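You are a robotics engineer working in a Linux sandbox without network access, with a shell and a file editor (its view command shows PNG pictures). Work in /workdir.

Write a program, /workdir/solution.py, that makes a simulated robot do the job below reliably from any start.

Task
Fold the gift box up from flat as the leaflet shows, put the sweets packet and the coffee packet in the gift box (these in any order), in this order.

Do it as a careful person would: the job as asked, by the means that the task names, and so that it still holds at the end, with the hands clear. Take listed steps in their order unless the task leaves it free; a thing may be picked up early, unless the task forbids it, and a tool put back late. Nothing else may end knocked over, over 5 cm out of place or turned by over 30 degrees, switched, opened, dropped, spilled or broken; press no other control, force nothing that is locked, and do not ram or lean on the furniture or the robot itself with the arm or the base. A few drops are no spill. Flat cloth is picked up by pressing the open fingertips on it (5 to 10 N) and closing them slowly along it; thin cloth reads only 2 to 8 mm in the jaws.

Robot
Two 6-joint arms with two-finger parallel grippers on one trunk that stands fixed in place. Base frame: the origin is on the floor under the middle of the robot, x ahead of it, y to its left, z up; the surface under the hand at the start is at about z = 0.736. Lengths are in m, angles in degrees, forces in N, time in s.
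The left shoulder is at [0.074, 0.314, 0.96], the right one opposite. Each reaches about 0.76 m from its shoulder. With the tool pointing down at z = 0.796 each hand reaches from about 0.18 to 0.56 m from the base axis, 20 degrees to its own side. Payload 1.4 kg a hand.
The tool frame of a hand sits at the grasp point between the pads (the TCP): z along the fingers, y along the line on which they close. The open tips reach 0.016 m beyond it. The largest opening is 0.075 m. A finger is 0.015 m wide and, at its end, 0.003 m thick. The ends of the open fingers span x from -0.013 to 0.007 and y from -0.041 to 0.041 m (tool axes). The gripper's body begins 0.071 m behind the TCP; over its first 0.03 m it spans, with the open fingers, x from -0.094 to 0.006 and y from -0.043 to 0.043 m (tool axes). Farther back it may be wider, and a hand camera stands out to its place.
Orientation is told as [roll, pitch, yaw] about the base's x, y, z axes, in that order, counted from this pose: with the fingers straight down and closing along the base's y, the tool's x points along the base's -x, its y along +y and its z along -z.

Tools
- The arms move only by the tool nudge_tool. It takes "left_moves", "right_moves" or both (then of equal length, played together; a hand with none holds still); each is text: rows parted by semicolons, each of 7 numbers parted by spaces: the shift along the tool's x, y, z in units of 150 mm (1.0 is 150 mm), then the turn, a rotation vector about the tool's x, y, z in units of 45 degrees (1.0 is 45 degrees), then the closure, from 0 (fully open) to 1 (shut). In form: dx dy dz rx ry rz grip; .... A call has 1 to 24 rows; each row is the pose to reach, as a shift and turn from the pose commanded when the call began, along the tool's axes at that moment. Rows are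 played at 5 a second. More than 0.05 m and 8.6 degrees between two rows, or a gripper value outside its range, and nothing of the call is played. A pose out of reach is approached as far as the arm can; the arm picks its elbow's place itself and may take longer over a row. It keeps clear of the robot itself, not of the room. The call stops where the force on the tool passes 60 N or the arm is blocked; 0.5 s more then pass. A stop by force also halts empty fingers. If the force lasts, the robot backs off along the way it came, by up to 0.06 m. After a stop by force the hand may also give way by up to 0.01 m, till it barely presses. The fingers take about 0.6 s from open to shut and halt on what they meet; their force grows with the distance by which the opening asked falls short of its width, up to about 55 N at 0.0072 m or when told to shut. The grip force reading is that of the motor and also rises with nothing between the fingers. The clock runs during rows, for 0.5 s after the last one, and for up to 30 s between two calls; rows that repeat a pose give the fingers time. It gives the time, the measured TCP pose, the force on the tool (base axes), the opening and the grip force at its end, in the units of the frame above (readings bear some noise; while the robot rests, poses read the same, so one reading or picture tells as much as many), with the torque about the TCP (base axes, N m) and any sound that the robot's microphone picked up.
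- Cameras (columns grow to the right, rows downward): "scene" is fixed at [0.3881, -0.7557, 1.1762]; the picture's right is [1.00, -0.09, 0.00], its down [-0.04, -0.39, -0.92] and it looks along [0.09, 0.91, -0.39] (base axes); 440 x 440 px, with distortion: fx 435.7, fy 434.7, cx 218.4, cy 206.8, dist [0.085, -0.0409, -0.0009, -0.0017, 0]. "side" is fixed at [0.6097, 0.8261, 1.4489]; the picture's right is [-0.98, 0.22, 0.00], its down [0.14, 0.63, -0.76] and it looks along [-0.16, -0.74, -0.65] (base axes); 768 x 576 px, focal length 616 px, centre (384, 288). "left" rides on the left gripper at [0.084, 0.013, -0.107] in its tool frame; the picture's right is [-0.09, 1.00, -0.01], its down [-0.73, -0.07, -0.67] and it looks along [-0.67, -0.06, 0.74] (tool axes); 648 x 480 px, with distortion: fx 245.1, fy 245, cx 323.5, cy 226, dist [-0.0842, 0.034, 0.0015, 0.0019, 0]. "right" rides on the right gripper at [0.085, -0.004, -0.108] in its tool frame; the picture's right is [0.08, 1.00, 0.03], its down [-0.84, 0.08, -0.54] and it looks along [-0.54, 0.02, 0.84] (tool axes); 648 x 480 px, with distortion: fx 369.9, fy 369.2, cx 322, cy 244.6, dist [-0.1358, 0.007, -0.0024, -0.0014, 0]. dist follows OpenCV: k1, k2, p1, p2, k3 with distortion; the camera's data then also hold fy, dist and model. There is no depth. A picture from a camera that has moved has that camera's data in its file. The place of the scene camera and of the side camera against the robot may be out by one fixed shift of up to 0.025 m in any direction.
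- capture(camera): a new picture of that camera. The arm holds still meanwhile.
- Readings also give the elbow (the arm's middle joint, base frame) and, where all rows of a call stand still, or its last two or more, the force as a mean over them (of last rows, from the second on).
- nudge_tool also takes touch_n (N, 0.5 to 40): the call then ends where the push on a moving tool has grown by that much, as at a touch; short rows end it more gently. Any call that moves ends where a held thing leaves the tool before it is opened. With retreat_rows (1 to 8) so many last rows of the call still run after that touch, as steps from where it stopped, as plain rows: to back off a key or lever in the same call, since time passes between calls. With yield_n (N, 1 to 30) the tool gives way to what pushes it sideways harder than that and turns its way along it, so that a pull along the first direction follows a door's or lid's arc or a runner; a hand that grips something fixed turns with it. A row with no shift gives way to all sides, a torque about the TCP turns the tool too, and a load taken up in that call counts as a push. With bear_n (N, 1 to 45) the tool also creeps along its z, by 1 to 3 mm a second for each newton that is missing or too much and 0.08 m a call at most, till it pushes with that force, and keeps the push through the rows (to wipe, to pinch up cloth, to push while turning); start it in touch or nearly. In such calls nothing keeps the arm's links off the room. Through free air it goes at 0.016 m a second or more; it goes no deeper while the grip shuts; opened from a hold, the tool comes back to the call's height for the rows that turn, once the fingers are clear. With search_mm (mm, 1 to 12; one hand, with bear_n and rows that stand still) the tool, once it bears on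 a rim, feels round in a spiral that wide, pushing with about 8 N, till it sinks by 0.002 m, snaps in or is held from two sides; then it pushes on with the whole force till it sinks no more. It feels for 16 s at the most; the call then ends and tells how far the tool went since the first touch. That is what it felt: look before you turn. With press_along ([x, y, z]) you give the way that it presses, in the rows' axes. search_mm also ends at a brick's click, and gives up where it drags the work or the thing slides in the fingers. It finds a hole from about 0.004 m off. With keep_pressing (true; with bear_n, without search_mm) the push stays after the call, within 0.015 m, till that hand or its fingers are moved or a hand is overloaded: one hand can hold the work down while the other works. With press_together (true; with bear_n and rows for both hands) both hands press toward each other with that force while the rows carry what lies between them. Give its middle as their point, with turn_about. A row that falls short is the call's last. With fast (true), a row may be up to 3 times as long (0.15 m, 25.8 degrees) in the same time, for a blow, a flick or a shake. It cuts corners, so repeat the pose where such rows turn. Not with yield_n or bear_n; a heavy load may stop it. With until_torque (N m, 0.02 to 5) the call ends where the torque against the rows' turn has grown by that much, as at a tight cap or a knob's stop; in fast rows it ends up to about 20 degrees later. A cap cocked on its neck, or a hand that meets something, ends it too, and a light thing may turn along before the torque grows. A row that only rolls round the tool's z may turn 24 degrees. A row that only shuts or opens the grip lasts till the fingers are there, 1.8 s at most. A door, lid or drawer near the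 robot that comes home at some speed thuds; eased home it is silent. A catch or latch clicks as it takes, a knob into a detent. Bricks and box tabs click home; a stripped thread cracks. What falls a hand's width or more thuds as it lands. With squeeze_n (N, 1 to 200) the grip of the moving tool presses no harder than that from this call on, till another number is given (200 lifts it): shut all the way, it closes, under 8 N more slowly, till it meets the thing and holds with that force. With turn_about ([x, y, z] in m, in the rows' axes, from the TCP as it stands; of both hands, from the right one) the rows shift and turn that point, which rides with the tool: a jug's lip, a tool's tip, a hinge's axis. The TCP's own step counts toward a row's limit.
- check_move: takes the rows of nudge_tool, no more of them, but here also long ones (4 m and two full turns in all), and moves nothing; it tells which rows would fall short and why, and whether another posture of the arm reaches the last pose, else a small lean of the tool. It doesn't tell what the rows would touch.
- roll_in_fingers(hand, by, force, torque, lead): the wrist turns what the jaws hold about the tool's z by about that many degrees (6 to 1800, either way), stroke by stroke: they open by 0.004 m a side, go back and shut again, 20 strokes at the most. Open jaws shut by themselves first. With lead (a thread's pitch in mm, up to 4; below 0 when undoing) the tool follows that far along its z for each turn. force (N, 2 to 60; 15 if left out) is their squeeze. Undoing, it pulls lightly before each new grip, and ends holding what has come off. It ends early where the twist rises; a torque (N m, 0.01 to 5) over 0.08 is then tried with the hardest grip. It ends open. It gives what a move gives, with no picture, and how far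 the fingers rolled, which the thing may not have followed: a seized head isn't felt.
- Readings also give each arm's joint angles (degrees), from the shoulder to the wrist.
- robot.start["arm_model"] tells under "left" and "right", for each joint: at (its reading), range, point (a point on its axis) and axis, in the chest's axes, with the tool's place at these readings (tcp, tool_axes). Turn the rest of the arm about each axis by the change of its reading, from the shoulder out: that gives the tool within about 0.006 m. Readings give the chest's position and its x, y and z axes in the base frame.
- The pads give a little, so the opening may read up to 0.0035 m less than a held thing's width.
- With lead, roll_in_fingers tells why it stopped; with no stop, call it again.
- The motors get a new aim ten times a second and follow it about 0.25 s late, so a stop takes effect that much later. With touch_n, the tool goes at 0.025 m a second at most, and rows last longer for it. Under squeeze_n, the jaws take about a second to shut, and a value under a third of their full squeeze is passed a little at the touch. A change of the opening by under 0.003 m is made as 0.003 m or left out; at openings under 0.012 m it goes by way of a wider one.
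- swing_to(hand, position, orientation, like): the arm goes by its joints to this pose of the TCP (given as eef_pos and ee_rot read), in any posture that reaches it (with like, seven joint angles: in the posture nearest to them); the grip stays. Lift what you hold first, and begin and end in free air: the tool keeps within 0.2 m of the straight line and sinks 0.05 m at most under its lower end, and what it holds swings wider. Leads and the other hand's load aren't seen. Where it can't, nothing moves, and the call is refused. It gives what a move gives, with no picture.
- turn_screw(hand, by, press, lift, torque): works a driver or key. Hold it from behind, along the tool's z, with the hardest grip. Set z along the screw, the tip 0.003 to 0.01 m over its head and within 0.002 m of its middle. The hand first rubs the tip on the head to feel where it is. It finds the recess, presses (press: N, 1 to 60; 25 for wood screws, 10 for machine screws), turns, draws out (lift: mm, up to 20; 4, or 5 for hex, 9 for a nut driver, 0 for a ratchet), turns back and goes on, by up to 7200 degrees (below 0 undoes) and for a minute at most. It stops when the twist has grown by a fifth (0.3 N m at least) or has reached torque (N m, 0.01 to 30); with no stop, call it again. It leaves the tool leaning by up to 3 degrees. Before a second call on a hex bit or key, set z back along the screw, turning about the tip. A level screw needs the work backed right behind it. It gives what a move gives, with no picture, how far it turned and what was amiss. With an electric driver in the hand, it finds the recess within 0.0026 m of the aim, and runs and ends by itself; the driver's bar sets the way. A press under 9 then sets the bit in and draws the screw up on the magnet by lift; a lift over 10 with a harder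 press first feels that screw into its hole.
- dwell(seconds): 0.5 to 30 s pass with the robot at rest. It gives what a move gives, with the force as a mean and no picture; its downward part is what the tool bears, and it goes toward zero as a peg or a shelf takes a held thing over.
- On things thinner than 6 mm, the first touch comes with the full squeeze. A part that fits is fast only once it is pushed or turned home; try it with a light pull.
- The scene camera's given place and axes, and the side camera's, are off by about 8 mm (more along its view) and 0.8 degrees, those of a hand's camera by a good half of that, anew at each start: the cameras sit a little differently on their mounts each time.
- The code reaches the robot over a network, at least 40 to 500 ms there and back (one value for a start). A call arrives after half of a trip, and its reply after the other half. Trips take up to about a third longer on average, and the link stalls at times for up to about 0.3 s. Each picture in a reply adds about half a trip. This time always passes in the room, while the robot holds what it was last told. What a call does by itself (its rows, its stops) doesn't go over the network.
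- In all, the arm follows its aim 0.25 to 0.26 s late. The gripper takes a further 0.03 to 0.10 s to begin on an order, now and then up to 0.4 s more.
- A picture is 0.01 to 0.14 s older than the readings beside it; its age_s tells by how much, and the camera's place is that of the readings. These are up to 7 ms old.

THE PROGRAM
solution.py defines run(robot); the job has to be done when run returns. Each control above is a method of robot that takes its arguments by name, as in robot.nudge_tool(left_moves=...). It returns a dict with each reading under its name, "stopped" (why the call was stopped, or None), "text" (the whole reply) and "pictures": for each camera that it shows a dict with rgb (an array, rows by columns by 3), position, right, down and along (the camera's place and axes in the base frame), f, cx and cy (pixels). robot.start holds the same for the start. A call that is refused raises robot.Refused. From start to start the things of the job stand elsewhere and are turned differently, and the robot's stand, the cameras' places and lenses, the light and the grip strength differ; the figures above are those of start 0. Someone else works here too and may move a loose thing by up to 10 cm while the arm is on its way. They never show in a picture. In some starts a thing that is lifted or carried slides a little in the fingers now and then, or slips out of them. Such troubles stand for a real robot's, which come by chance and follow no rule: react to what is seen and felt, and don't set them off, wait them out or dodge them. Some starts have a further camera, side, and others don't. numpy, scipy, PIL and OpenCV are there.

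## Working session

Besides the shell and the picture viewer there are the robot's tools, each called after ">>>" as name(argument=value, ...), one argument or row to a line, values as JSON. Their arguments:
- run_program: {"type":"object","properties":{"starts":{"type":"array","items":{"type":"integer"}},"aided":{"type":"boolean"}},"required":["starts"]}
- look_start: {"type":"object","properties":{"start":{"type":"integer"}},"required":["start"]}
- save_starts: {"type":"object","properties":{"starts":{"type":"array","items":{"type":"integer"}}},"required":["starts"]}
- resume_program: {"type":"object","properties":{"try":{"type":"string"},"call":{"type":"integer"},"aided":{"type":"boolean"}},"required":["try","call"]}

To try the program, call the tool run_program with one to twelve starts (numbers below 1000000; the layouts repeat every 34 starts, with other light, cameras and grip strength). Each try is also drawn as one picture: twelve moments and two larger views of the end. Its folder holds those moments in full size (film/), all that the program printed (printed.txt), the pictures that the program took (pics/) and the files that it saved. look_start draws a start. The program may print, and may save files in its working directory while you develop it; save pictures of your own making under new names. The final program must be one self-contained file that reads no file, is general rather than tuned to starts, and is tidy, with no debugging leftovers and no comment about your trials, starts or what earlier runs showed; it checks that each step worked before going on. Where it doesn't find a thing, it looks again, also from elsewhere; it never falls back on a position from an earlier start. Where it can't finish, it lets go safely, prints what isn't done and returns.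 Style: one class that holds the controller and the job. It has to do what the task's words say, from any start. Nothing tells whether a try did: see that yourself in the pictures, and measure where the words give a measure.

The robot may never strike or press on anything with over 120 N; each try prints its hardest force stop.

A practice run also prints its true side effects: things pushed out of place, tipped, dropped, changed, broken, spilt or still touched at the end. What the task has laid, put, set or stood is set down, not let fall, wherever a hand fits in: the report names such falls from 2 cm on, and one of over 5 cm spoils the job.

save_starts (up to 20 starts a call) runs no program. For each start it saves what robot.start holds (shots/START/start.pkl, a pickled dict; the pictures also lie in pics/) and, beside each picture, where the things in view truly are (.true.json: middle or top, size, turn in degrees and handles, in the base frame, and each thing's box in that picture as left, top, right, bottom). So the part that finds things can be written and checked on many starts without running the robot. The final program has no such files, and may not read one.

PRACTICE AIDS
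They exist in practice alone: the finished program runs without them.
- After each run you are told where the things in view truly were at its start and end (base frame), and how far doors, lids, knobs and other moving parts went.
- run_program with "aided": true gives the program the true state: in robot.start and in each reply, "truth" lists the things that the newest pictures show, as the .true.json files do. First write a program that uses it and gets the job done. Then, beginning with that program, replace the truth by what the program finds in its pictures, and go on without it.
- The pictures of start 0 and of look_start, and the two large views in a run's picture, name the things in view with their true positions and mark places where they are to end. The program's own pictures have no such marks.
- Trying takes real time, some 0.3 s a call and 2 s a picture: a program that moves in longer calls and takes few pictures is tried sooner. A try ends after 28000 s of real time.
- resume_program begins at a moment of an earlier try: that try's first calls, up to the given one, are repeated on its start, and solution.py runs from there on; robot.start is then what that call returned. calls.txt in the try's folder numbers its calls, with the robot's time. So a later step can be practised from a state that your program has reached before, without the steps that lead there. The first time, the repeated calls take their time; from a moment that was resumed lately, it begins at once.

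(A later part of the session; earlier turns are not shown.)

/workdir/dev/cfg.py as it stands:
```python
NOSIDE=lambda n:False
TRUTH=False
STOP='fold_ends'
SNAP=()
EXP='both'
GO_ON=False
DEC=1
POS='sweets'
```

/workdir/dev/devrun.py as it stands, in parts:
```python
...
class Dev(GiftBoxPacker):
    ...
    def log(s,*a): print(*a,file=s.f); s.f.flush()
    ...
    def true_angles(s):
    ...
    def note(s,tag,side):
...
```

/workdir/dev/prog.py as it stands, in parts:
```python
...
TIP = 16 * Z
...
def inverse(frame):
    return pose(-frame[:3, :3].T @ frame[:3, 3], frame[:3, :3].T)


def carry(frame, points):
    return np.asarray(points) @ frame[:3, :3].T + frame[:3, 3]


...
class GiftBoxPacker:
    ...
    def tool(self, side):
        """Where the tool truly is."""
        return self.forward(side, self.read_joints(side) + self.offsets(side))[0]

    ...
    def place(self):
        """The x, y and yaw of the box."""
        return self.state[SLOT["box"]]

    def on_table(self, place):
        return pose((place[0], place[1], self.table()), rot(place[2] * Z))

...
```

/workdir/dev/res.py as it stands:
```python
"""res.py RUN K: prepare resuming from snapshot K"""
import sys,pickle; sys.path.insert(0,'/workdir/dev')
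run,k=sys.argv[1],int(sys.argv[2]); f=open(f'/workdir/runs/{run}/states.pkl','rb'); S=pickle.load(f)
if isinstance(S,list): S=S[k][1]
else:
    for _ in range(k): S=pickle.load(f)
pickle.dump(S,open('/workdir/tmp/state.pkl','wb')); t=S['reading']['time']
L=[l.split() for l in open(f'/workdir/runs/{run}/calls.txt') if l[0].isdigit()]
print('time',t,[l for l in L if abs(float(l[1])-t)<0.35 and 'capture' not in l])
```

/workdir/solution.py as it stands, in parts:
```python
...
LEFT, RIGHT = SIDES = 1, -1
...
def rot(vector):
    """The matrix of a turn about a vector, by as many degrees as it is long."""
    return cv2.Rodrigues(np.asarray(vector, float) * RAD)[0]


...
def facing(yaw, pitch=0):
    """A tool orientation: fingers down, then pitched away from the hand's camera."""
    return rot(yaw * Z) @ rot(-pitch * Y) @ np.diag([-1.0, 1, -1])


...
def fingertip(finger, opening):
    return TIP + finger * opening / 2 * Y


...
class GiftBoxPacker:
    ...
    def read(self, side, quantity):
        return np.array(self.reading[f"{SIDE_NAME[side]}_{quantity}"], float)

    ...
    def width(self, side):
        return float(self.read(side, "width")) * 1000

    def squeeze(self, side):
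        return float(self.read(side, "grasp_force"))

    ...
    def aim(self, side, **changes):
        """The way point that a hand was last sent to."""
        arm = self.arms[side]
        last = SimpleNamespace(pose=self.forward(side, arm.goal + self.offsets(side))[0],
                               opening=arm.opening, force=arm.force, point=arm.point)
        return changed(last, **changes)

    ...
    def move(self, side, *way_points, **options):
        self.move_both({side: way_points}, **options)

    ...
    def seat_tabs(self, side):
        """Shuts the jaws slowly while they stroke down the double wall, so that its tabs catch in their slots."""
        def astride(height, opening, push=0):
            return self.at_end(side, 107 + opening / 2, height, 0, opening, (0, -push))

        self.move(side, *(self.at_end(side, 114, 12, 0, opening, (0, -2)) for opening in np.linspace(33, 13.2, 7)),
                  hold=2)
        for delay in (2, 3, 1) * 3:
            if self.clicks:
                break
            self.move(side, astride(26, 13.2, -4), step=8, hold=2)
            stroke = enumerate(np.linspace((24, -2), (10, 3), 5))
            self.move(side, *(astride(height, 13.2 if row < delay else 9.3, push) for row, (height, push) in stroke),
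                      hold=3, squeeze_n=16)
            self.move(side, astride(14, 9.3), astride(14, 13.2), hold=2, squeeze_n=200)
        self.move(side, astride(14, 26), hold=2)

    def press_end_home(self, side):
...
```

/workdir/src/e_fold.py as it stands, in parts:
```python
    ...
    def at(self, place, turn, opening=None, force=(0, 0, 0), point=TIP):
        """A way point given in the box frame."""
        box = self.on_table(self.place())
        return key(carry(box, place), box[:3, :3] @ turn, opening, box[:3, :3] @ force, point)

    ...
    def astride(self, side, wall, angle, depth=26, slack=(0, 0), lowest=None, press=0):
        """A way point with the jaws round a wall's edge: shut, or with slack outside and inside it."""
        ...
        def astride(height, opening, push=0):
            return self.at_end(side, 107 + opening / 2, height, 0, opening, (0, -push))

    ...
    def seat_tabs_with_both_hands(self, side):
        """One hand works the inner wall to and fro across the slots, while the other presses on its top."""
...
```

```bash
cd /workdir && ls runs/153_start240 | head; grep -n "" runs/153_start240/log.txt | tail -120 | cut -c1-220
```

```text
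calls.txt
film
film.png
log.txt
look001.pkl
look002.pkl
look003.pkl
look004.pkl
look005.pkl
look006.pkl
54:  34[pre c-29] 291s m[0,0,0] W[62,1] R[0,1] |r [84,-49,-5] lag[3,5,7] F[9,-1,31] w69 g11.0
55:  35[sq] 293s m[0,0,0] W[62,9] R[0,1] |r [50,-51,-3] lag[5,5,6] F[7,1,32] w68 g12.1
56:  36[roll] 299s m[0,0,0] W[62,5] R[0,1] |r [46,-52,-10] lag[9,7,13] F[0,-2,29] w46 g0.1
57:look20 307s q0.94 [429,-95,2] W[62,4] err[-2,6,1] z-1
58:== 37 raising the long walls
59:  38[far 115 False] 307s m[0,0,0] W[62,5] R[0,1] |r [-9,-109,-4] lag[3,-1,4] F[6,0,0] w74 g0.0
60:  39[slid] 319s m[0,0,0] W[62,5] R[0,1] |r [133,-45,3] lag[-11,0,-1] F[13,2,4] w75 g1.2
61:  40[tilt c-34] 321s m[-1,0,0] W[62,5] R[0,1] |r [89,-46,-5] lag[-2,1,7] F[14,3,38] w74 g0.0
62:  41[pre c-32] 322s m[-1,0,0] W[62,5] R[0,1] |r [85,-46,-4] lag[2,1,6] F[12,2,29] w66 g12.7
63:  42[sq] 324s m[-1,0,0] W[62,12] R[0,1] |r [53,-47,-3] lag[6,2,7] F[7,1,31] w66 g11.0
64:  43[roll] 330s m[-1,0,0] W[62,38] R[0,1] |r [56,-47,-7] lag[4,2,10] F[2,-2,28] w54 g15.9
65:look21 339s q0.92 [428,-95,2] W[62,13] err[-2,6,1] z-1
66:== 44 raising the long walls
67:  45[far -86 False] 339s m[0,0,0] W[61,13] L[0,0|1,0,0] R[0,1|1,0,0] |r [-16,-110,-5] lag[8,1,5] F[7,-1,0] w75 g0.1
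68:  46[down] 350s m[0,0,0] W[61,13] L[0,0|1,0,0] R[0,1|1,0,0] |r [97,-59,9] lag[-9,-2,-1] F[13,1,1] w62 g0.2
69:  47[sq] 351s m[0,0,-1] W[61,24] R[0,1] |r [108,-60,17] lag[-4,0,-11] F[-1,1,6] w27 g10.8
70:  48[up] 358s m[0,0,-1] W[61,81] R[0,1] |r [76,-56,50] lag[-3,-4,-2] F[12,2,2] w2 g27.5
71:  49[114] 363s m[0,0,-1] W[61,114] R[0,1] |r [49,-58,44] lag[-1,-2,1] F[5,-1,4] w2 g59.3
72:  50[drawn] 367s m[-5,-10,1] W[60,88] R[0,1] |r [65,-65,51] lag[3,5,-3] F[6,1,3] w2 g58.9
73:look22 371s q0.94 [407,-10,-1] W[61,62] err[-3,6,1] z-2
74:== 51 creasing the near wall
75:  52[pinched] 380s m[-10,-2,0] tilt4 W[60,83] R[0,1] |r [61,-60,29] lag[7,0,5] F[8,2,-1] w2 g59.3
76:look23 384s q0.93 [409,-4,0] W[60,85] err[-4,7,1] z-2
77:  53[at102 f4] 393s m[4,-3,0] tilt1 W[101,87] R[0,1|1,0,0] |l [-56,48,51] lag[-2,-1,-1] F[-10,3,1] w0 g41.5
78:  54[at111 f5] 394s m[3,-2,-1] W[110,87] R[0,1|1,0,0] |l [-50,51,47] lag[-3,-1,0] F[-10,2,2] w0 g41.3
79:  55[at123 f7] 395s m[4,0,-2] W[120,86] R[0,1|1,0,0] |l [-40,53,44] lag[-3,-3,0] F[-10,3,2] w0 g42.1
80:  56[at137 f8] 396s m[4,0,-2] W[134,86] R[0,1] |l [-29,54,38] lag[-6,-4,1] F[-10,3,4] w0 g41.5
81:  57[at143 f9] 397s m[3,-1,-2] W[141,86] L[-8,0] R[-8,1] |l [-28,53,33] lag[-2,-3,-3] F[-12,5,9] w0 g41.0
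82:  58[at146 f10] 398s m[3,-1,-2] W[144,86] L[-16,0] R[-16,1] |l [-26,53,30] lag[1,-3,-4] F[-12,4,11] w0 g41.5
83:  59[over] 402s m[3,-1,-2] W[146,86] L[-21,0] R[-21,1] |l [-26,52,29] lag[0,-2,-3] F[-8,5,10] w0 g41.4
84:look24 407s q0.92 [411,-3,-1] W[84,86] L[-9,0] R[-8,0] err[-3,7,1] z-2
85:== 60 folding the far left ear
86:  61[ear] 420s m[-1,-2,1] W[84,86] L[-8,156] R[-8,1] |l [48,83,43] lag[-3,-11,-2] F[-8,5,0] w0 g45.1
87:look25 425s q0.92 [410,-4,0] W[84,85] L[-9,89] R[-8,0] err[-3,8,1] z-2
88:== 62 folding the near left ear
89:look26 432s q0.92 [404,-5,-1] W[84,63] L[-9,89] R[-8,0] err[-4,7,1] z-2
90:  63[pinched] 440s m[1,-1,1] W[86,63] L[-8,90] R[-8,1] |r [-65,-55,36] lag[-3,-5,-2] F[-5,-2,2] w2 g59.0
91:look27 445s q0.93 [414,-1,0] W[87,62] L[-9,89] R[-8,0] err[-4,8,1] z-2
92:  64[ear] 458s m[0,0,0] W[88,63] L[139,90] R[-8,1] |l [-36,74,43] lag[-8,-2,-2] F[7,-2,-1] w0 g39.7
93:look28 463s q0.93 [414,-1,0] W[87,62] L[80,89] R[-8,0] err[-4,8,1] z-2
94:== 65 folding the near right ear
95:look29 469s q0.93 [411,-3,0] W[82,62] L[80,89] R[-8,0] err[-3,8,1] z-2
96:  66[pinched] 478s m[6,-1,-1] tilt1 W[86,63] L[80,90] R[-8,1] |l [-62,57,36] lag[-5,3,-2] F[-6,3,2] w2 g49.4
97:look30 483s q0.92 [424,-1,-1] W[87,62] L[80,90] R[-8,0] err[-4,8,1] z-2
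98:  67[ear] 496s m[0,0,0] W[88,63] L[80,90] R[152,1] |r [-38,-70,40] lag[-5,-2,0] F[6,2,-1] w0 g45.4
99:look31 500s q0.92 [425,-1,-1] W[87,62] L[80,90] R[85,0] err[-3,8,1] z-2
100:== 68 folding the far right ear
101:look32 507s q0.96 [423,1,0] W[81,62] L[80,90] R[85,0] err[-4,9,1] z-2
102:  69[pinched] 515s m[2,3,0] tilt6 W[82,80] L[79,90] R[87,1] |l [68,59,38] lag[0,1,-4] F[10,-4,-1] w2 g58.8
103:look33 520s q0.90 [418,5,1] W[83,85] L[79,90] R[86,0] err[-4,7,2] z-2
104:  70[ear] 532s m[-4,1,-1] W[82,85] L[79,90] R[87,158|1,0,0] |r [49,-77,45] lag[-3,4,-4] F[-8,-5,1] w0 g44.9
105:look34 537s q0.93 [414,6,1] W[82,84] L[79,89] R[86,90] err[-4,8,1] z-2
106:== 71 locking the right end
107:== 72 rolling the right end over
108:look35 544s q0.95 [415,51,-1] W[82,85] L[79,89] R[86,91] err[-5,7,1] z-2
109:  73[lift] 554s m[-11,6,1] W[82,86] L[79,90|1,0,0] R[87,91|10,5,5] |r [18,-206,20] lag[4,1,8] F[7,-2,-6] w0 g44.9
110:  74[swung] 558s m[3,1,2] W[82,85] L[79,90|1,0,0] R[87,91|61.5,6,5] |r [38,-145,81] lag[-2,4,7] F[8,-3,-4] w0 g45.3
111:  75[back] 562s m[0,3,1] W[82,85] L[79,90|1,0,0] R[87,91|36.5,2,1] |r [23,-157,18] lag[-3,-1,-1] F[-1,-2,3] w0 g45.3
112:  76[upright] 567s m[1,4,1] W[82,85] L[79,90|1,0,0] R[90,91|90.1,1,1] |r [23,-104,44] lag[-1,-3,0] F[1,-4,-4] w0 g45.3
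113:  77[rolled] 579s m[1,0,1] W[85,86] L[79,90|1,0,0] R[89,90|88.6,95.0,36.9] |r [-5,-75,36] lag[-4,2,-1] F[-2,1,4] w46 g0.3
114:  78[deep] 582s m[1,2,1] W[86,86] L[79,90|1,0,0] R[90,90|89.1,96.9,55.2] |r [-7,-106,13] lag[-1,-4,1] F[2,0,5] w36 g1.6
115:   !! stopped in row 9 (right hand): the held thing left the tool; the commanded pose is now the measured one
116:  79[narrow] 586s m[2,2,1] W[86,86] L[79,90|1,0,0] R[90,90|89.7,70.5,106.7] |r [-3,-110,10] lag[-5,-4,2] F[7,6,-1] w12 g3.8
117:  80[top] 587s m[0,-6,1] tilt2 W[86,86] L[79,90|2,0,0] R[90,90|89.7,70.5,106.8] |r [-7,-116,23] lag[-1,3,3] F[1,1,-7] w12 g4.8
118:  81[stroke] 589s m[3,-3,1] W[86,86] L[79,90|1,0,0] R[90,90|89.7,70.5,106.9] |r [-4,-111,13] lag[-4,-1,-3] F[0,-1,6] w11 g14.9
119:  82[top] 593s m[3,-4,1] W[86,86] L[79,90|1,0,0] R[90,90|89.7,70.0,107.3] |r [-6,-112,34] lag[-2,-2,-8] F[0,0,-3] w13 g0.0
120:   !! stopped in row 8 (right hand): the held thing left the tool; the commanded pose is now the measured one
121:  83[stroke] 596s m[3,-3,1] W[86,86] L[79,90|1,0,0] R[90,90|89.9,70.4,109.7] |r [-4,-112,24] lag[-4,0,-14] F[-4,-4,13] w9 g55.7
122:  84[top] 600s m[2,-5,0] tilt1 W[86,86] L[79,90|1,0,0] R[90,90|89.6,70.1,105.7] |r [-8,-115,29] lag[0,2,-3] F[-1,0,-5] w13 g0.5
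123:   !! stopped in row 5 (right hand): the held thing left the tool; the commanded pose is now the measured one
124:  85[stroke] 603s m[2,-4,1] W[86,86] L[79,90|1,0,0] R[90,90|90.2,69.8,110.3] |r [-8,-113,24] lag[0,1,-14] F[2,0,12] w9 g53.5
125:  86[top] 606s m[0,-6,0] tilt2 W[86,88] L[79,90|1,0,0] R[90,90|89.6,70.6,105.1] |r [-9,-114,25] lag[1,0,1] F[3,1,-6] w13 g3.2
126:   !! stopped in row 6 (right hand): the held thing left the tool; the commanded pose is now the measured one
127:  87[stroke] 609s m[1,-5,1] tilt1 W[85,86] L[79,90|1,0,0] R[90,90|90.2,69.9,110.2] |r [-7,-114,18] lag[-1,2,-8] F[-2,-1,8] w9 g53.7
128:  88[top] 612s m[1,-5,1] tilt1 W[85,86] L[79,90|1,0,0] R[90,90|89.8,69.5,109.0] |r [-7,-113,31] lag[-1,0,-5] F[0,-1,-4] w14 g0.0
129:   !! stopped in row 8 (right hand): the held thing left the tool; the commanded pose is now the measured one
130:   !! stopped in row 1 (right hand): the held thing left the tool; the commanded pose is now the measured one
131:  89[stroke] 618s m[2,-4,1] W[85,86] L[79,90|1,0,0] R[90,90|90.1,75.9,104.4] |r [-5,-113,6] lag[-3,1,4] F[-1,-2,4] w9 g4.0
132:  90[top] 621s m[1,-4,1] W[85,86] L[79,90|1,0,0] R[90,90|89.7,76.2,102.8] |r [-8,-113,31] lag[0,-1,-5] F[0,-1,-4] w14 g0.3
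133:   !! heard: click, click
134:   !! stopped in row 8 (right hand): the held thing left the tool; the commanded pose is now the measured one
135:  91[stroke] 625s m[2,-5,1] W[85,86] L[79,90|1,0,0] R[90,90|90.1,79.9,100.5] |r [-6,-114,15] lag[-2,2,-5] F[-1,-1,8] w9 g58.7
136:look36 633s q0.94 [415,52,0] W[87,85] L[78,88] R[82,91|88.0,44.3,98.6] err[-4,7,1] z-2 TRUE W[87,86] L[79,90|1,0,0] R[90,90|89.6,79.6,99.6]
137:  92[press] 645s m[0,0,0] W[88,86] L[79,90|1,0,0] R[90,90|89.6,91.2,89.2] |r [2,-100,61] lag[-2,0,1] F[0,0,22] w11 g0.0
138:  93[press] 651s m[0,0,0] W[88,86] L[79,90|1,0,0] R[90,90|89.6,90.8,89.2] |r [3,-97,61] lag[-3,1,1] F[-1,0,18] w11 g0.0
139:look37 659s q0.92 [415,52,0] W[88,87] L[78,88] R[89,89|88.8,83.0,96.0] err[-4,7,1] z-2 TRUE W[88,86] L[79,90|1,0,0] R[90,90|89.5,90.1,89.2]
140:== 94 locking the left end
141:== 95 rolling the left end over
142:look38 664s q0.88 [414,8,1] W[88,87] L[78,88] R[89,89|88.7,83.0,96.0] err[-3,6,2] z-2 TRUE W[88,86] L[79,90|1,0,0] R[90,90|89.5,90.1,89.2]
143:look39 670s q0.94 [414,10,0] W[88,86] L[78,87] R[89,89|88.4,82.9,96.0] err[-3,8,1] z-2 TRUE W[88,86] L[79,90] R[90,90|89.5,90.1,89.2]
144:  96[pinched] 679s m[-1,0,-1] W[88,87] L[79,90] R[90,90|89.5,90.1,89.2] |r [68,-59,28] lag[-1,-1,6] F[10,4,0] w2 g59.0
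145:look40 684s q0.94 [416,-51,0] W[88,86] L[79,87] R[89,89|88.4,82.7,96.0] err[-2,8,1] z-1 TRUE W[88,88] L[79,90] R[90,90|89.5,90.0,89.2]
146:  97[lift] 694s m[-11,-3,0] tilt1 W[88,88] L[79,90|13,7,6] R[90,90|89.5,90.0,89.3] |l [20,205,21] lag[2,0,7] F[8,2,-6] w0 g45.4
147:  98[swung] 698s m[-3,2,0] tilt1 W[86,88] L[87,90|69.3,6,4] R[90,90|89.5,90.0,89.3] |l [32,137,80] lag[-3,-3,8] F[8,2,-4] w0 g45.2
148:  99[back] 701s m[-2,-1,0] tilt1 W[87,88] L[82,90|38.4,2,2] R[90,90|89.5,90.0,89.3] |l [26,157,18] lag[-3,0,-1] F[1,2,3] w0 g44.8
149:  100[upright] 707s m[-2,-2,0] tilt1 W[87,88] L[90,90|90.4,1,1] R[90,90|89.5,90.0,89.3] |l [22,105,41] lag[0,2,3] F[8,3,-4] w0 g45.0
150:  101[rolled] 719s m[-2,3,0] W[87,87] L[89,89|88.2,98.8,19] R[90,90|89.5,90.0,89.3] |l [-5,71,40] lag[-4,0,-5] F[1,-3,5] w46 g1.0
151:  102[deep] 722s m[-2,-2,0] W[87,87] L[90,90|88.8,97.7,52.3] R[90,90|89.5,90.0,89.3] |l [-7,105,13] lag[-1,4,1] F[0,1,5] w36 g1.2
152:   !! stopped in row 9 (left hand): the held thing left the tool; the commanded pose is now the measured one
153:  103[narrow] 726s m[0,-1,0] W[88,87] L[90,90|89.8,70.2,108.4] R[90,90|89.5,90.0,89.3] |l [-3,111,11] lag[-5,3,1] F[5,-5,-1] w13 g0.1
154:  104[top] 727s m[0,0,0] W[88,87] L[90,90|89.8,69.6,109.0] R[90,90|89.5,90.0,89.3] |l [-4,109,34] lag[-4,4,-8] F[-1,0,-4] w13 g0.3
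155:  105[stroke] 729s m[0,-1,0] W[88,87] L[90,90|89.9,70.8,109.3] R[90,90|89.5,90.0,89.3] |l [-3,109,26] lag[-5,3,-16] F[4,-4,13] w9 g56.4
156:  106[top] 732s m[0,0,0] W[88,87] L[90,90|89.8,69.6,108.8] R[90,90|89.5,90.0,89.3] |l [-3,109,33] lag[-5,4,-7] F[-1,0,-4] w14 g0.0
157:  107[stroke] 735s m[1,0,0] W[88,88] L[90,90|90.0,70.7,109.5] R[90,90|89.5,90.0,89.3] |l [-3,110,14] lag[-5,2,-4] F[-2,0,7] w9 g55.6
158:  108[top] 738s m[1,0,0] W[88,88] L[90,90|89.8,69.6,108.8] R[90,90|89.5,90.0,89.3] |l [-3,110,34] lag[-5,4,-8] F[2,-2,-4] w14 g0.4
159:  109[stroke] 740s m[1,1,0] W[88,88] L[90,90|89.9,71.7,108.4] R[90,90|89.5,90.0,89.3] |l [-2,110,10] lag[-6,1,0] F[-4,1,6] w9 g3.6
160:  110[top] 743s m[1,1,0] W[88,88] L[90,90|89.7,74.3,104.7] R[90,90|89.5,90.0,89.3] |l [-4,110,33] lag[-4,3,-7] F[-1,1,-3] w13 g0.1
161:  111[stroke] 746s m[2,1,0] W[88,88] L[90,90|89.7,79.5,100.8] R[90,90|89.5,90.0,89.3] |l [-4,108,8] lag[-4,4,2] F[0,0,4] w9 g5.3
162:  112[top] 749s m[2,1,0] W[88,88] L[90,90|89.6,79.5,99.7] R[90,90|89.5,90.0,89.3] |l [-4,110,33] lag[-4,3,-7] F[-2,1,-3] w13 g0.2
163:   !! heard: click, click
164:  113[stroke] 752s m[3,1,-1] W[88,88] L[90,90|89.6,81.1,98.1] R[90,90|89.5,90.0,89.3] |l [-4,112,7] lag[-4,0,3] F[0,0,3] w13 g0.5
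165:look41 760s q0.94 [416,-51,-1] W[88,86] L[81,83|86.3,54.7,107.3] R[89,89|88.3,82.6,95.9] err[-1,8,1] z-1 TRUE W[89,89] L[90,90|89.6,81.4,97.8] R[90,90|89.5,90.0,89.3]
166:  114[press] 772s m[0,-1,0] W[89,88] L[90,90|89.6,83.6,95.6] R[90,90|89.5,90.0,89.3] |l [1,100,56] lag[-1,0,6] F[2,0,19] w11 g0.0
167:  115[press] 779s m[0,-1,0] W[89,88] L[90,90|89.5,86.7,92.6] R[90,90|89.5,90.0,89.3] |l [0,97,57] lag[0,0,5] F[0,1,16] w11 g0.1
168:look42 786s q0.94 [416,-51,-1] W[89,88] L[89,89|88.3,82.9,96.0] R[89,89|88.3,82.9,96.0] err[-1,8,1] z-1 TRUE W[89,89] L[90,90|89.5,86.7,92.6] R[90,90|89.5,89.9,89.3]
169:look43 792s q0.93 [413,-3,0] W[88,88] L[89,89|88.0,82.8,96.0] R[89,89|87.8,82.7,96.0] err[-1,9,1] z-1 TRUE W[89,89] L[90,90|89.5,86.7,92.6] R[90,90|89.5,89.9,89.3]
170:look44 798s q0.95 [409,-4,-1] W[88,88] L[89,89|87.6,82.6,95.9] R[89,89|87.5,82.5,95.9] err[-3,8,1] z-1 TRUE W[89,89] L[90,90|89.5,86.7,92.6] R[90,90|89.5,89.9,89.3]
171:== 116 end
172:DONE
173:time 798 real 1062 cpu 38
```

```bash
cd /workdir && grep -n "^def " dev/exp.py; sed -n '/^def adopt/,/^def [b-z]/p' dev/exp.py | head -30; ls dev; sed -n '/def seat_tabs(/,/def press_end_home/p' src/e_fold.py
```

```text
3:def pry(s,side,wall,S=13,F=13,F0=0,top=29,tilt=2,p2=43,y=45,tag='',S2=None,dr=2,stop=14,p1=32,Fp=0,gap=0,dF=0,hold=3):
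32:def variants(s):
39:def crush(s):
72:def gentle(s):
86:def asks(s):
106:def hidden(s):
112:def tipped(s,prep=True):
130:def adopt(s,side=LEFT):
133:def popped(s):
139:def reroll(s):
144:def relock(s):
146:def plunge(s,side=LEFT):
156:def plunge2(s,side=LEFT):
165:def carrytest(s,side=RIGHT,name='coffee'):
174:def repack(s):
178:def folded(s):
182:def repack2(s):
184:def tipped(s):
190:def both(s,side=RIGHT):
def adopt(s,side=LEFT):
    old=s.read_joints(-side); s.reading=s.robot.start; arm=s.arms[-side]; d=s.read_joints(-side)-old; arm.goal=arm.goal+d; arm.motors=arm.motors+d
    s.take_up_reading(side); s.arms[side].opening=OPEN; s.synchronise(side); s.clicks=0; s.doubt_end(side); s.look()
def popped(s):
__pycache__
build.sh
calexp.py
calls.sh
cfg.py
coll.npy
coll.py
cop.py
ctl.py
devrun.py
dry.py
dry2.py
ed.py
edge.py
ev.py
exp.py
exp2h.py
faces.py
final.sh
gl.py
held.py
inbox.py
l.sh
lab.py
last.sh
lg.sh
lib.py
lk.py
ortho.py
pall.py
pcol.py
peek.py
pk.py
pp.py
prog.py
pry.py
res.py
rolls.py
show.py
sol_dev.py
sol_old_steps.py
sol_steps.py
steps.py
steps_040.py
steps_a.py
strokes.py
sum.py
survey.py
vis.py
wedges.py
    def seat_tabs(self, side):
        """Shuts the jaws slowly while they stroke down the double wall, so that its tabs catch in their slots."""
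        def astride(height, opening, push=0):
            return self.at_end(side, 107 + opening / 2, height, 0, opening, (0, -push))

        self.move(side, *(self.at_end(side, 114, 12, 0, opening, (0, -2)) for opening in np.linspace(33, 13.2, 7)),
                  hold=2)
        self.note("narrow", side)
        for delay in (2, 3, 1) * 2:
            if self.clicks:
                break
            self.move(side, astride(26, 13.2, -4), step=8, hold=2)
            self.note("top", side)
            stroke = enumerate(np.linspace((24, -2), (10, 3), 5))
            self.move(side, *(astride(height, 13.2 if row < delay else 9.3, push) for row, (height, push) in stroke),
                      hold=3, squeeze_n=16)
            self.note("stroke", side)
            self.move(side, astride(14, 9.3), astride(14, 13.2), hold=2, squeeze_n=200)
        if not self.clicks:
            self.seat_tabs_with_both_hands(side)
        self.move(side, self.aim(side, opening=26), hold=2)

    def seat_tabs_with_both_hands(self, side):
        """One hand works the inner wall to and fro across the slots, while the other presses on its top."""
        def nipping(opening):
            return self.at((-40, side * 106, 14), facing(0, 33), opening)

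        self.follow_holder()
        self.move(side, nipping(15), step=6, turn_step=4)
        self.holder = None
        self.grip(-side, 30)
        for inset in (4, 1, 7, -2, 10):
            top = self.at((48, side * (END_CREASE - inset), END_HEIGHT + 6), across(-side, 45), 0, point=TIP + 6 * X)
            self.withdraw({-side: raised(top, 25)})
            self.move(-side, raised(top, 8), free=True)
            self.move(-side, top, changed(top, force=-10 * Z), force_step=2, hold=2)
            self.note("press", -side)
            for opening in (9.3, 13.2) * 3:
                if self.lag(-side)[2] < 15 and not self.clicks:
                    self.move(side, nipping(opening), hold=5)
                    self.note("nip", side)
            self.move(-side, top, raised(top, 12), force_step=4)
            if self.clicks:
                break
        self.stand_aside(-side)

    def press_end_home(self, side):
```

```bash
cd /workdir && for d in runs/053_* runs/054_*; do echo $d; cut -c1-200 $d/log.txt | sed -E "s/ L\[[^]]*\]//g" | tail -45; done | head -120; sed -n 600,612p runs/152_start240/calls.txt | cut -c1-200
```

```text
runs/053_start5
resumed 476.2 476.2
cams ['scene']
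deep 88.4/75.9/155.4 z18 w34.7 g0 F6;
gap10.9 89.8/69.7/178.0 z18 w14.3 g2 F1; shut 89.8/69.8/178.3 z18 w11.5 g2 F1; f8 89.8/69.9/178.5 z15 w11.5 g0 F13; f15 89.8/70.2/178.8 z12 w11.5 g1 F21; f25 89.8/70.2/178.7 z9 w11.5 g1 F28;
gap10.3 89.7/68.8/176.5 z21 w16.4 g0 F-3; shut 90.0/69.6/180.0 z18 w10.9 g1 F8; f8 90.0/69.8/180.0 z16 w10.9 g2 F14; f15 90.0/69.8/180.0 z13 w10.9 g1 F21; f25 90.0/69.8/180.0 z10 w10.9 g1 F28;
gap9.7 89.2/63.4/168.9 z32 w15.8 g1 F-2; shut 89.9/70.0/180.0 z28 w9.3 g4 F9; f8 89.9/72.1/180.1 z20 w9.6 g4 F12; f15 89.9/72.2/180.1 z16 w9.6 g5 F23; f25 89.9/72.3/180.1 z10 w9.6 g5 F29;
gap9.1 89.7/67.8/176.1 z27 w16.7 g1 F-3; shut 89.9/70.1/180.0 z19 w9.0 g21 F5; f8 89.9/70.3/180.1 z17 w9.6 g6 F14; f15 89.9/70.3/180.0 z15 w9.6 g6 F20; f25 89.9/70.6/180.1 z11 w9.6 g6 F29;
runs/054_start5
resumed 476.2 476.2
cams ['scene']
sq3 88.2/73.2/152.7 z22 w33.8 g0 F-1; 1.4s w18.9 0.7s w13.9
sq5 87.8/65.4/151.1 z25 w33.8 g1 F1; 1.4s w18.6 0.7s w13.3
sq7 87.9/64.3/152.3 z24 w34.4 g0 F1; 1.3s w17.0 0.8s w14.3
rows8 89.5/70.9/175.0 z16 w14.3 g0 F-4; down 90.0/69.6/180.0 z13 w8.7 g44 F8; push 90.0/69.7/180.1 z11 w8.7 g44 F18;
rows8 89.8/67.4/177.3 z14 w14.9 g1 F-6; down 90.0/68.4/180.0 z10 w8.7 g28 F7; push 90.0/68.4/180.0 z8 w8.7 g28 F12;
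rows14 89.9/66.5/177.6 z16 w13.9 g1 F-6; down 90.0/68.8/179.8 z5 w10.5 g1 F6; push 90.0/68.8/179.8 z3 w10.5 g1 F13;
600 1030.6 s nudge_tool
601 1031.5 s nudge_tool
602 1032.9 s nudge_tool
603 1034.3 s nudge_tool
604 1037.2 s nudge_tool
605 1038.0 s nudge_tool
606 1038.9 s nudge_tool
607 1040.3 s nudge_tool
608 1041.8 s nudge_tool
609 1044.5 s nudge_tool
610 1046.2 s nudge_tool
611 1048.5 s nudge_tool
612 1049.9 s nudge_tool
```

```bash
cd /workdir && cp src/e_fold.py tmp/e_fold_both.py && python3 - <<'E'
import re
p='src/e_fold.py'; t=open(p).read()
a=t.index('    def seat_tabs_with_both_hands'); b=t.index('    def press_end_home')
t=t[:a]+t[b:]
t=t.replace('''        if not self.clicks:
            self.seat_tabs_with_both_hands(side)
        self.move(side, self.aim(side, opening=26), hold=2)
''','''        self.move(side, astride(14, 26), hold=2)
''').replace('(2, 3, 1) * 2','(2, 3, 1) * 3')
open(p,'w').write(t)
E
cat dev/final.sh; dev/final.sh; cmp solution.py tmp/cand_152.py && echo "src == cand_152"
cat >> dev/exp.py <<'E'
def _st(s,side):
    a=s.true_angles(); return f"{a['outer',side]:.1f}/{a['top',side]:.1f}/{a['top',side]+a['inner',side]:.1f} w{s.width(side):.1f}g{s.squeeze(side):.0f}"
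def sweep(s,side=RIGHT,kind='yaw',top=14,n=7,rows=6,h=12,w=13.2,push=2):
    def wp(a):
        turn=rot(-side*a*Z)@facing(0) if kind=='yaw' else rot(side*a*X)@facing(0)
        return s.at((-8,side*(114-w),h),turn,w,(0,0,-push),fingertip(-side,w))
    s.note('begin',side); o=[_st(s,side)]
    A=np.r_[np.linspace(0,top,n*rows+1)[1:],np.linspace(top,0,n*rows+1)[1:]]
    for chunk in A.reshape(-1,rows):
        s.move(side,*map(wp,chunk)); o.append(f'{chunk[-1]:.0f}: '+_st(s,side))
    s.log(kind,' | '.join(o)); s.note('end',side)
def yawsweep(s): sweep(s)
def leansweep(s): sweep(s,kind='lean')
E
sed -i "s/^EXP=.*/EXP='yawsweep'/" dev/cfg.py; dev/build.sh; cp dev/sol_dev.py solution.py; python3 dev/res.py 153_start240 79
```

```text
#!/bin/bash
# builds the standalone solution.py
cd /workdir; dev/build.sh; grep -v '^\s*self\.note(' dev/prog.py > solution.py; python3 -c "import ast;ast.parse(open('solution.py').read())"; python3 -m pyflakes solution.py 2>/dev/null; wc -l solution.py; awk 'length>120{print FILENAME":"FNR": "length}' solution.py
1644 solution.py
src == cand_152
time 585.5 [['380', '585.5', 's', 'nudge_tool']]
```

>>> resume_program(
  try="153_start240",
  call=380,
  aided=true,
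)

```text
start 240: the program ran to its end; ended at 612 s after 14 calls; force stops 0; side effects: giftbox is still touched; giftbox back is still touched; picture: runs/156_start240/film.png
truly, at the start (base frame, m): gift box middle [0.471, -0.083, 0.737], turned -72.0 degrees; sweets packet middle [0.425, 0.223, 0.752], turned 111.0 degrees; gift box inside top [0.475, -0.081, 0.739], turned -72.0 degrees; coffee packet middle [0.516, -0.419, 0.752], turned -49.0 degrees; gift box left inner wall middle [0.41, 0.11, 0.737], turned to 0.0 degrees (shut 90.0, open 0.0); gift box right front ear middle [0.422, -0.239, 0.737], turned to 0.0 degrees (shut 90.0, open 0.0); gift box left wall top middle [0.419, 0.079, 0.737], turned to 0.0 degrees (shut 90.0, open 0.0); gift box right inner wall middle [0.532, -0.275, 0.737], turned to 0.0 degrees (shut 90.0, open 0.0)
truly, at the end (base frame, m): gift box middle [0.418, 0.046, 0.737], turned -90.0 degrees; sweets packet middle [0.49, 0.398, 0.752], turned 179.0 degrees; gift box inside top [0.422, 0.046, 0.739], turned -90.0 degrees; coffee packet middle [0.516, -0.419, 0.752], turned -49.0 degrees; gift box right outer wall middle [0.418, -0.062, 0.766], turned to 89.6 degrees (shut 90.0, open 0.0); gift box right inner wall middle [0.418, -0.055, 0.768], turned to 102.8 degrees (shut 90.0, open 0.0); gift box right front ear middle [0.379, -0.059, 0.767], turned to 89.6 degrees (shut 90.0, open 0.0); gift box right wall top middle [0.418, -0.059, 0.796], turned to 76.3 degrees (shut 90.0, open 0.0); gift box left back ear middle [0.457, 0.151, 0.767], turned to 89.9 degrees (shut 90.0, open 0.0); gift box right back ear middle [0.457, -0.059, 0.767], turned to 89.6 degrees (shut 90.0, open 0.0);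 gift box back wall middle [0.487, 0.046, 0.766], turned to 85.6 degrees (shut 90.0, open 0.0); gift box left outer wall middle [0.418, 0.184, 0.738], turned to 0.7 degrees (shut 90.0, open 0.0); gift box left front ear middle [0.378, 0.157, 0.767], turned to 79.4 degrees (shut 90.0, open 0.0); gift box front wall middle [0.349, 0.046, 0.766], turned to 85.5 degrees (shut 90.0, open 0.0); gift box left wall top middle [0.418, 0.216, 0.738], turned to 0.0 degrees (shut 90.0, open 0.0); gift box left inner wall middle [0.418, 0.248, 0.738], turned to 0.0 degrees (shut 90.0, open 0.0)
truly, parts that move: gift box left inner wall turns from 90 (shut) to 0 (open) degrees: 0 at the start, 0 to 0 on the way, 0 at the end; gift box right front ear turns from 90 (shut) to 0 (open) degrees: 0 at the start, -20.9 to 151.7 on the way, 89.6 at the end; gift box left wall top turns from 90 (shut) to 0 (open) degrees: 0 at the start, 0 to 0 on the way, 0 at the end; gift box right inner wall turns from 90 (shut) to 0 (open) degrees: 0 at the start, 0 to 109.2 on the way, 102.8 at the end; gift box left outer wall turns from 90 (shut) to 0 (open) degrees: 0 at the start, 0 to 1.9 on the way, 0.7 at the end; gift box left front ear turns from 90 (shut) to 0 (open) degrees: 0 at the start, -20.9 to 138.8 on the way, 79.4 at the end; gift box front wall turns from 90 (shut) to 0 (open) degrees: 0 at the start, -0.1 to 145.6 on the way, 85.5 at the end; gift box right outer wall turns from 90 (shut) to 0 (open) degrees: 0 at the start, 0 to 90.5 on the way, 89.6 at the end
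```

```bash
cd /workdir; d=$(ls -d runs/[0-9]* | tail -1); cat $d/log.txt | sed -E "s/ L\[[^]]*\]//g"
```

```text
resumed 585.5 585.5
cams ['scene', 'side']
  0[begin] 586s m[2,2,1] W[86,86] R[90,90|89.7,70.5,106.7] |r [-3,-110,10] lag[-5,-4,2] F[7,6,-1] w12 g3.8
yaw 89.7/70.5/177.2 w11.7g4 | 2: 89.7/70.5/177.3 w11.7g4 | 4: 89.7/70.5/177.3 w12.1g5 | 6: 89.7/70.5/177.3 w12.1g7 | 8: 90.2/69.9/177.3 w12.5g9 | 10: 90.4/69.2/177.9 w12.5g9 | 12: 90.4/70.9/180.1 w12.1g8 | 14: 90.4/71.1/180.1 w12.9g10 | 12: 90.4/71.4/180.1 w12.1g7 | 10: 90.4/73.7/180.2 w11.7g3 | 8: 89.7/75.7/179.1 w14.4g0 | 6: 89.7/76.1/179.1 w14.4g0 | 4: 89.7/76.2/179.1 w14.4g0 | 2: 89.7/76.2/179.1 w14.4g0 | 0: 89.6/76.3/179.1 w14.4g0
  1[end] 612s m[1,-4,2] W[86,86] R[90,90|89.6,76.3,102.8] |r [-9,-102,7] lag[1,2,5] F[6,4,-2] w14 g0.1
```

```bash
cd /workdir && cat >> dev/exp.py <<'E'
def wring(s,side,keys,kind='yaw',w=13.2,rows=4):
    def wp(a,h,push):
        turn=rot(-side*a*Z)@facing(0) if kind=='yaw' else rot(side*a*X)@facing(0)
        return s.at((-8,side*(114-w),h),turn,w,(0,0,-push),fingertip(-side,w))
    o=[_st(s,side)]; B=lambda:carry(inverse(s.on_table(s.place()))@s.tool(side),TIP)[2]
    s.move(side,wp(*keys[0][:3]),step=8,hold=2); o.append(f'z{B():.0f} '+_st(s,side))
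    for k0,k1 in zip(keys,keys[1:]):
        for chunk in np.linspace(k0[:3],k1[:3],k1[3]*rows+1)[1:].reshape(-1,rows,3):
            s.move(side,*(wp(*c) for c in chunk)); o.append(f'{chunk[-1][0]:.0f} z{B():.0f} '+_st(s,side))
    s.log(kind,' | '.join(o)); s.note('end',side)
def w1(s): wring(s,RIGHT,[(0,26,-3),(16,18,0,6),(0,10,3,8)])
def w2(s): wring(s,RIGHT,[(0,26,-3),(14,18,0,6),(0,10,3,8)],'lean')
E
sed -i "s/^EXP=.*/EXP='w1'/" dev/cfg.py
```

```text
(no output)
```

>>> resume_program(
  try="153_start240",
  call=380,
  aided=true,
)

```text
start 240: the program ran to its end; ended at 609 s after 15 calls; force stops 0; side effects: giftbox is still touched; giftbox back is still touched; giftbox right side is still touched; picture: runs/157_start240/film.png
truly, at the start (base frame, m): gift box middle [0.471, -0.083, 0.737], turned -72.0 degrees; sweets packet middle [0.425, 0.223, 0.752], turned 111.0 degrees; gift box inside top [0.475, -0.081, 0.739], turned -72.0 degrees; coffee packet middle [0.516, -0.419, 0.752], turned -49.0 degrees; gift box left inner wall middle [0.41, 0.11, 0.737], turned to 0.0 degrees (shut 90.0, open 0.0); gift box right front ear middle [0.422, -0.239, 0.737], turned to 0.0 degrees (shut 90.0, open 0.0); gift box left wall top middle [0.419, 0.079, 0.737], turned to 0.0 degrees (shut 90.0, open 0.0); gift box right inner wall middle [0.532, -0.275, 0.737], turned to 0.0 degrees (shut 90.0, open 0.0)
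truly, at the end (base frame, m): gift box middle [0.417, 0.045, 0.738], turned -90.0 degrees; sweets packet middle [0.49, 0.398, 0.752], turned 179.0 degrees; gift box inside top [0.421, 0.045, 0.739], turned -90.0 degrees; coffee packet middle [0.516, -0.419, 0.752], turned -49.0 degrees; gift box right outer wall middle [0.418, -0.063, 0.767], turned to 89.7 degrees (shut 90.0, open 0.0); gift box right inner wall middle [0.418, -0.056, 0.769], turned to 103.6 degrees (shut 90.0, open 0.0); gift box right front ear middle [0.379, -0.06, 0.767], turned to 89.6 degrees (shut 90.0, open 0.0); gift box right wall top middle [0.418, -0.06, 0.797], turned to 75.5 degrees (shut 90.0, open 0.0); gift box left back ear middle [0.456, 0.15, 0.768], turned to 89.8 degrees (shut 90.0, open 0.0); gift box back wall middle [0.486, 0.046, 0.768], turned to 84.9 degrees (shut 90.0, open 0.0); gift box left outer wall middle [0.416, 0.183, 0.738], turned to 0.9 degrees (shut 90.0, open 0.0); gift box front wall middle [0.348, 0.045, 0.766], turned to 85.5 degrees (shut 90.0, open 0.0); gift box left front ear middle [0.377, 0.155, 0.767], turned to 79.3 degrees (shut 90.0, open 0.0); gift box left wall top middle [0.416, 0.215, 0.739], turned to 0.1 degrees (shut 90.0, open 0.0); gift box left inner wall middle [0.416, 0.247, 0.739], turned to 0.0 degrees (shut 90.0, open 0.0); leaflet middle [0.792, -0.128, 0.868], turned -102.0 degrees
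truly, parts that move: gift box left inner wall turns from 90 (shut) to 0 (open) degrees: 0 at the start, 0 to 0 on the way, 0 at the end; gift box right front ear turns from 90 (shut) to 0 (open) degrees: 0 at the start, 0 to 90.7 on the way, 89.6 at the end; gift box left wall top turns from 90 (shut) to 0 (open) degrees: 0 at the start, 0 to 0.1 on the way, 0.1 at the end; gift box right inner wall turns from 90 (shut) to 0 (open) degrees: 0 at the start, 0 to 110.7 on the way, 103.6 at the end; gift box right outer wall turns from 90 (shut) to 0 (open) degrees: 89.7 at the start, 89.7 to 90.5 on the way, 89.7 at the end; gift box right wall top turns from 90 (shut) to 0 (open) degrees: 70.5 at the start, 69.3 to 75.5 on the way, 75.5 at the end; gift box left back ear turns from 90 (shut) to 0 (open) degrees: 89.9 at the start, 89.8 to 89.9 on the way, 89.8 at the end; gift box back wall turns from 90 (shut) to 0 (open) degrees: 85.9 at the start, 84.9 to 86.7 on the way, 84.9 at the end
```

```bash
cd /workdir; d=$(ls -d runs/[0-9]* | tail -1); cat $d/log.txt | sed -E "s/ L\[[^]]*\]//g"; sed -i "s/^EXP=.*/EXP='w2'/" dev/cfg.py
```

```text
resumed 585.5 585.5
cams ['scene', 'side']
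yaw 89.7/70.5/177.2 w11.7g4 | z21 89.7/70.5/177.2 w11.7g4 | 3 z22 89.7/70.5/177.3 w11.7g4 | 5 z22 89.7/70.5/177.3 w12.1g5 | 8 z23 89.7/70.5/177.3 w12.5g8 | 11 z23 90.3/69.7/177.3 w12.9g10 | 13 z22 90.5/69.5/177.5 w13.3g12 | 16 z21 90.4/69.3/180.0 w13.3g14 | 14 z15 90.4/74.8/180.2 w11.7g11 | 12 z15 89.7/74.8/179.1 w14.4g0 | 10 z14 89.7/75.0/179.0 w14.4g0 | 8 z14 89.7/75.2/179.0 w14.4g0 | 6 z10 89.7/75.4/179.1 w14.4g0 | 4 z9 89.7/75.4/179.1 w14.4g0 | 2 z8 89.7/75.5/179.1 w14.4g0 | 0 z7 89.7/75.5/179.1 w14.4g1
  0[end] 609s m[0,-5,2] tilt1 W[86,85] R[90,90|89.7,75.5,103.6] |r [-5,-101,7] lag[-3,0,3] F[7,4,1] w14 g0.6
```

>>> resume_program(
  try="153_start240",
  call=380,
  aided=true,
)

```text
start 240: the program ran to its end; ended at 603 s after 10 calls; force stops 0; side effects: none; picture: runs/158_start240/film.png
truly, at the start (base frame, m): gift box middle [0.471, -0.083, 0.737], turned -72.0 degrees; sweets packet middle [0.425, 0.223, 0.752], turned 111.0 degrees; gift box inside top [0.475, -0.081, 0.739], turned -72.0 degrees; coffee packet middle [0.516, -0.419, 0.752], turned -49.0 degrees; gift box left inner wall middle [0.41, 0.11, 0.737], turned to 0.0 degrees (shut 90.0, open 0.0); gift box right front ear middle [0.422, -0.239, 0.737], turned to 0.0 degrees (shut 90.0, open 0.0); gift box left wall top middle [0.419, 0.079, 0.737], turned to 0.0 degrees (shut 90.0, open 0.0); gift box right inner wall middle [0.532, -0.275, 0.737], turned to 0.0 degrees (shut 90.0, open 0.0)
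truly, at the end (base frame, m): gift box middle [0.418, 0.044, 0.737], turned -91.0 degrees; sweets packet middle [0.49, 0.398, 0.752], turned 179.0 degrees; gift box inside top [0.422, 0.044, 0.739], turned -91.0 degrees; coffee packet middle [0.516, -0.419, 0.752], turned -49.0 degrees; gift box right wall top middle [0.417, -0.062, 0.796], turned to 75.0 degrees (shut 90.0, open 0.0); gift box right outer wall middle [0.417, -0.065, 0.766], turned to 89.7 degrees (shut 90.0, open 0.0); gift box right inner wall middle [0.417, -0.058, 0.768], turned to 104.1 degrees (shut 90.0, open 0.0); gift box left back ear middle [0.46, 0.148, 0.768], turned to 89.9 degrees (shut 90.0, open 0.0); gift box right front ear middle [0.378, -0.061, 0.767], turned to 89.6 degrees (shut 90.0, open 0.0); gift box left outer wall middle [0.421, 0.181, 0.737], turned to 0.7 degrees (shut 90.0, open 0.0); gift box back wall middle [0.488, 0.042, 0.766], turned to 84.0 degrees (shut 90.0, open 0.0); gift box left front ear middle [0.381, 0.155, 0.767], turned to 79.4 degrees (shut 90.0, open 0.0); gift box left wall top middle [0.422, 0.213, 0.738], turned to 0.0 degrees (shut 90.0, open 0.0); gift box left inner wall middle [0.422, 0.245, 0.738], turned to 0.0 degrees (shut 90.0, open 0.0); gift box front wall middle [0.35, 0.045, 0.766], turned to 85.5 degrees (shut 90.0, open 0.0); leaflet middle [0.792, -0.128, 0.868], turned -102.0 degrees
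truly, parts that move: gift box left inner wall turns from 90 (shut) to 0 (open) degrees: 0 at the start, 0 to 0 on the way, 0 at the end; gift box right front ear turns from 90 (shut) to 0 (open) degrees: 0 at the start, 0 to 90 on the way, 89.6 at the end; gift box left wall top turns from 90 (shut) to 0 (open) degrees: 0 at the start, 0 to 0 on the way, 0 at the end; gift box right inner wall turns from 90 (shut) to 0 (open) degrees: 0 at the start, 0 to 109.2 on the way, 104.1 at the end; gift box right outer wall turns from 90 (shut) to 0 (open) degrees: 89.7 at the start, 89.7 to 90.4 on the way, 89.7 at the end; gift box right wall top turns from 90 (shut) to 0 (open) degrees: 70.5 at the start, 69.6 to 75 on the way, 75 at the end; gift box left back ear turns from 90 (shut) to 0 (open) degrees: 89.9 at the start, 89.9 to 89.9 on the way, 89.9 at the end; gift box back wall turns from 90 (shut) to 0 (open) degrees: 85.9 at the start, 84 to 87.8 on the way, 84 at the end
```

```bash
cd /workdir; d=$(ls -d runs/[0-9]* | tail -1); cat $d/log.txt | sed -E "s/ L\[[^]]*\]//g"
```

```text
resumed 585.5 585.5
cams ['scene', 'side']
   !! right hand out of reach, approached as far as the arm can: row 2 (row 2: the arm would meet the other arm; short by 0.003 m and 1.0 degrees)
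GAVE UP the robot is in its own way
time 603 real 27 cpu 0
```

```bash
cd /workdir; wc -l solution.py; cat dev/strokes.py dev/rolls.py dev/sum.py | head -70; nproc
```

```text
4 solution.py
import sys,re,glob
for f in sorted(glob.glob(f'/workdir/runs/{sys.argv[1]}/log.txt')):
    L=open(f).read().split('\n'); o=''
    for i,l in enumerate(L):
        m=re.search(r'(\d+)\[(deep|narrow|top|stroke|press)\].*\|(.) \[(-?\d+),(-?\d+),(-?\d+)\] lag\[\S+,(-?\d+)\] F\[\S+,(-?\d+)\] w(\d+)',l)
        if 'heard' in l: o+=' CLICK'
        if m:
            a=re.search(m[3].upper()+r'\[[-\d,]+\|([^\]]+)\]',l); a=a[1] if a else ''; a=a[3:] if a.startswith('90,') else a
            if m[2]=='deep': o+=f'\n{f[14:17]}_{f[23:-8]}#{m[1]}{m[3]}'
            else: o+=f' {m[2][0]}({a} z{m[6]}'+(f' F{m[8]} w{m[9]})' if m[2]=='stroke' else ')')
    print(o,end='')
print()
import sys,re,glob
for f in sorted(glob.glob(f'/workdir/runs/{sys.argv[1]}/log.txt')):
    L=open(f).read().split('\n'); o=''
    for i,l in enumerate(L):
        m=re.search(r'(\d+)\[(lift|upright|ahead|rolled|deep)\].* m(\[\S+\]).* W\[(\d+).*\|(.) \[(-?\d+),-?(\d+),(-?\d+)\]',l)
        if m:
            a=re.search(m[5].upper()+r'\[([^\]]+)\]',l); a=a[1] if a else ''
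            if m[2]=='lift': o+=f'\n{f[14:17]}_{f[23:-8]}#{m[1]}{m[5]}'
            else: o+=f' {m[2][0]}({m[3]} W{m[4]} {a.replace("90,90|","")} y{m[7]} z{m[8]})'
    print(o,end='')
print()
"""sum.py RUN [start k0 k1]: brief summary of all logs of a run, or the lines between snapshots"""
import sys,glob,re
run=sys.argv[1]
if len(sys.argv)>2:
    L=open(f'/workdir/runs/{run}_start{sys.argv[2]}/log.txt').read().split('\n'); a,b=int(sys.argv[3]),int(sys.argv[4]); k=-1; last={}
    for l in L:
        m=re.match(r'(?:== |  )(\d+)[ \[]',l)
        if m: k=int(m[1])
        if a<=k<=b and 'left the tool' not in l:
            if not l.startswith('look'):
                for t in 'WLR':
                    m=re.search(r' '+t+r'\[[^]]*\]',l)
                    if m:
                        if last.get(t)==m[0]: l=l.replace(m[0],'')
                        last[t]=m[0]
            print(re.sub(r' \d+s ',' ',l)[:210])
    sys.exit()
for d in sorted(glob.glob(f'/workdir/runs/{run}_*')):
    o=[]; qs=[]; last=None
    for l in open(d+'/log.txt'):
        l=l.strip()
        if l.startswith('=='):
            w=l.split(); g=w[2][:4]+''.join(x[0] for x in w[4:]); o.append(f'{w[1]}' if g==last else f'{g}:{w[1]}'); last=g
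        elif l.startswith('look'): qs.append(float(re.search(r' q(\S+)',l)[1]))
        elif l.startswith('!!'):
            if 'left the tool' not in l: o.append('<'+re.sub(r'hand out of reach, approached as far as the arm can: rows? [\d, ]+|; the commanded pose.*','',l[3:])[:90]+'>')
        elif l.startswith('PRINT'): o.append('{'+l.split(':',1)[-1].strip()[:60]+'}')
        elif l.startswith('edge'): o.append(' '.join(l.split()[:2]))
        elif l.startswith(('GAVE','DONE','time','Traceback','File')) or 'Error' in l: o.append(l[:110])
    c=[]
    for x in o:
        if not c or c[-1]!=x: c.append(x)
    print(d.split('start')[-1]+':',' '.join(c)[:1500],f'qmin {min(qs+[1]):.2f}')
2
```

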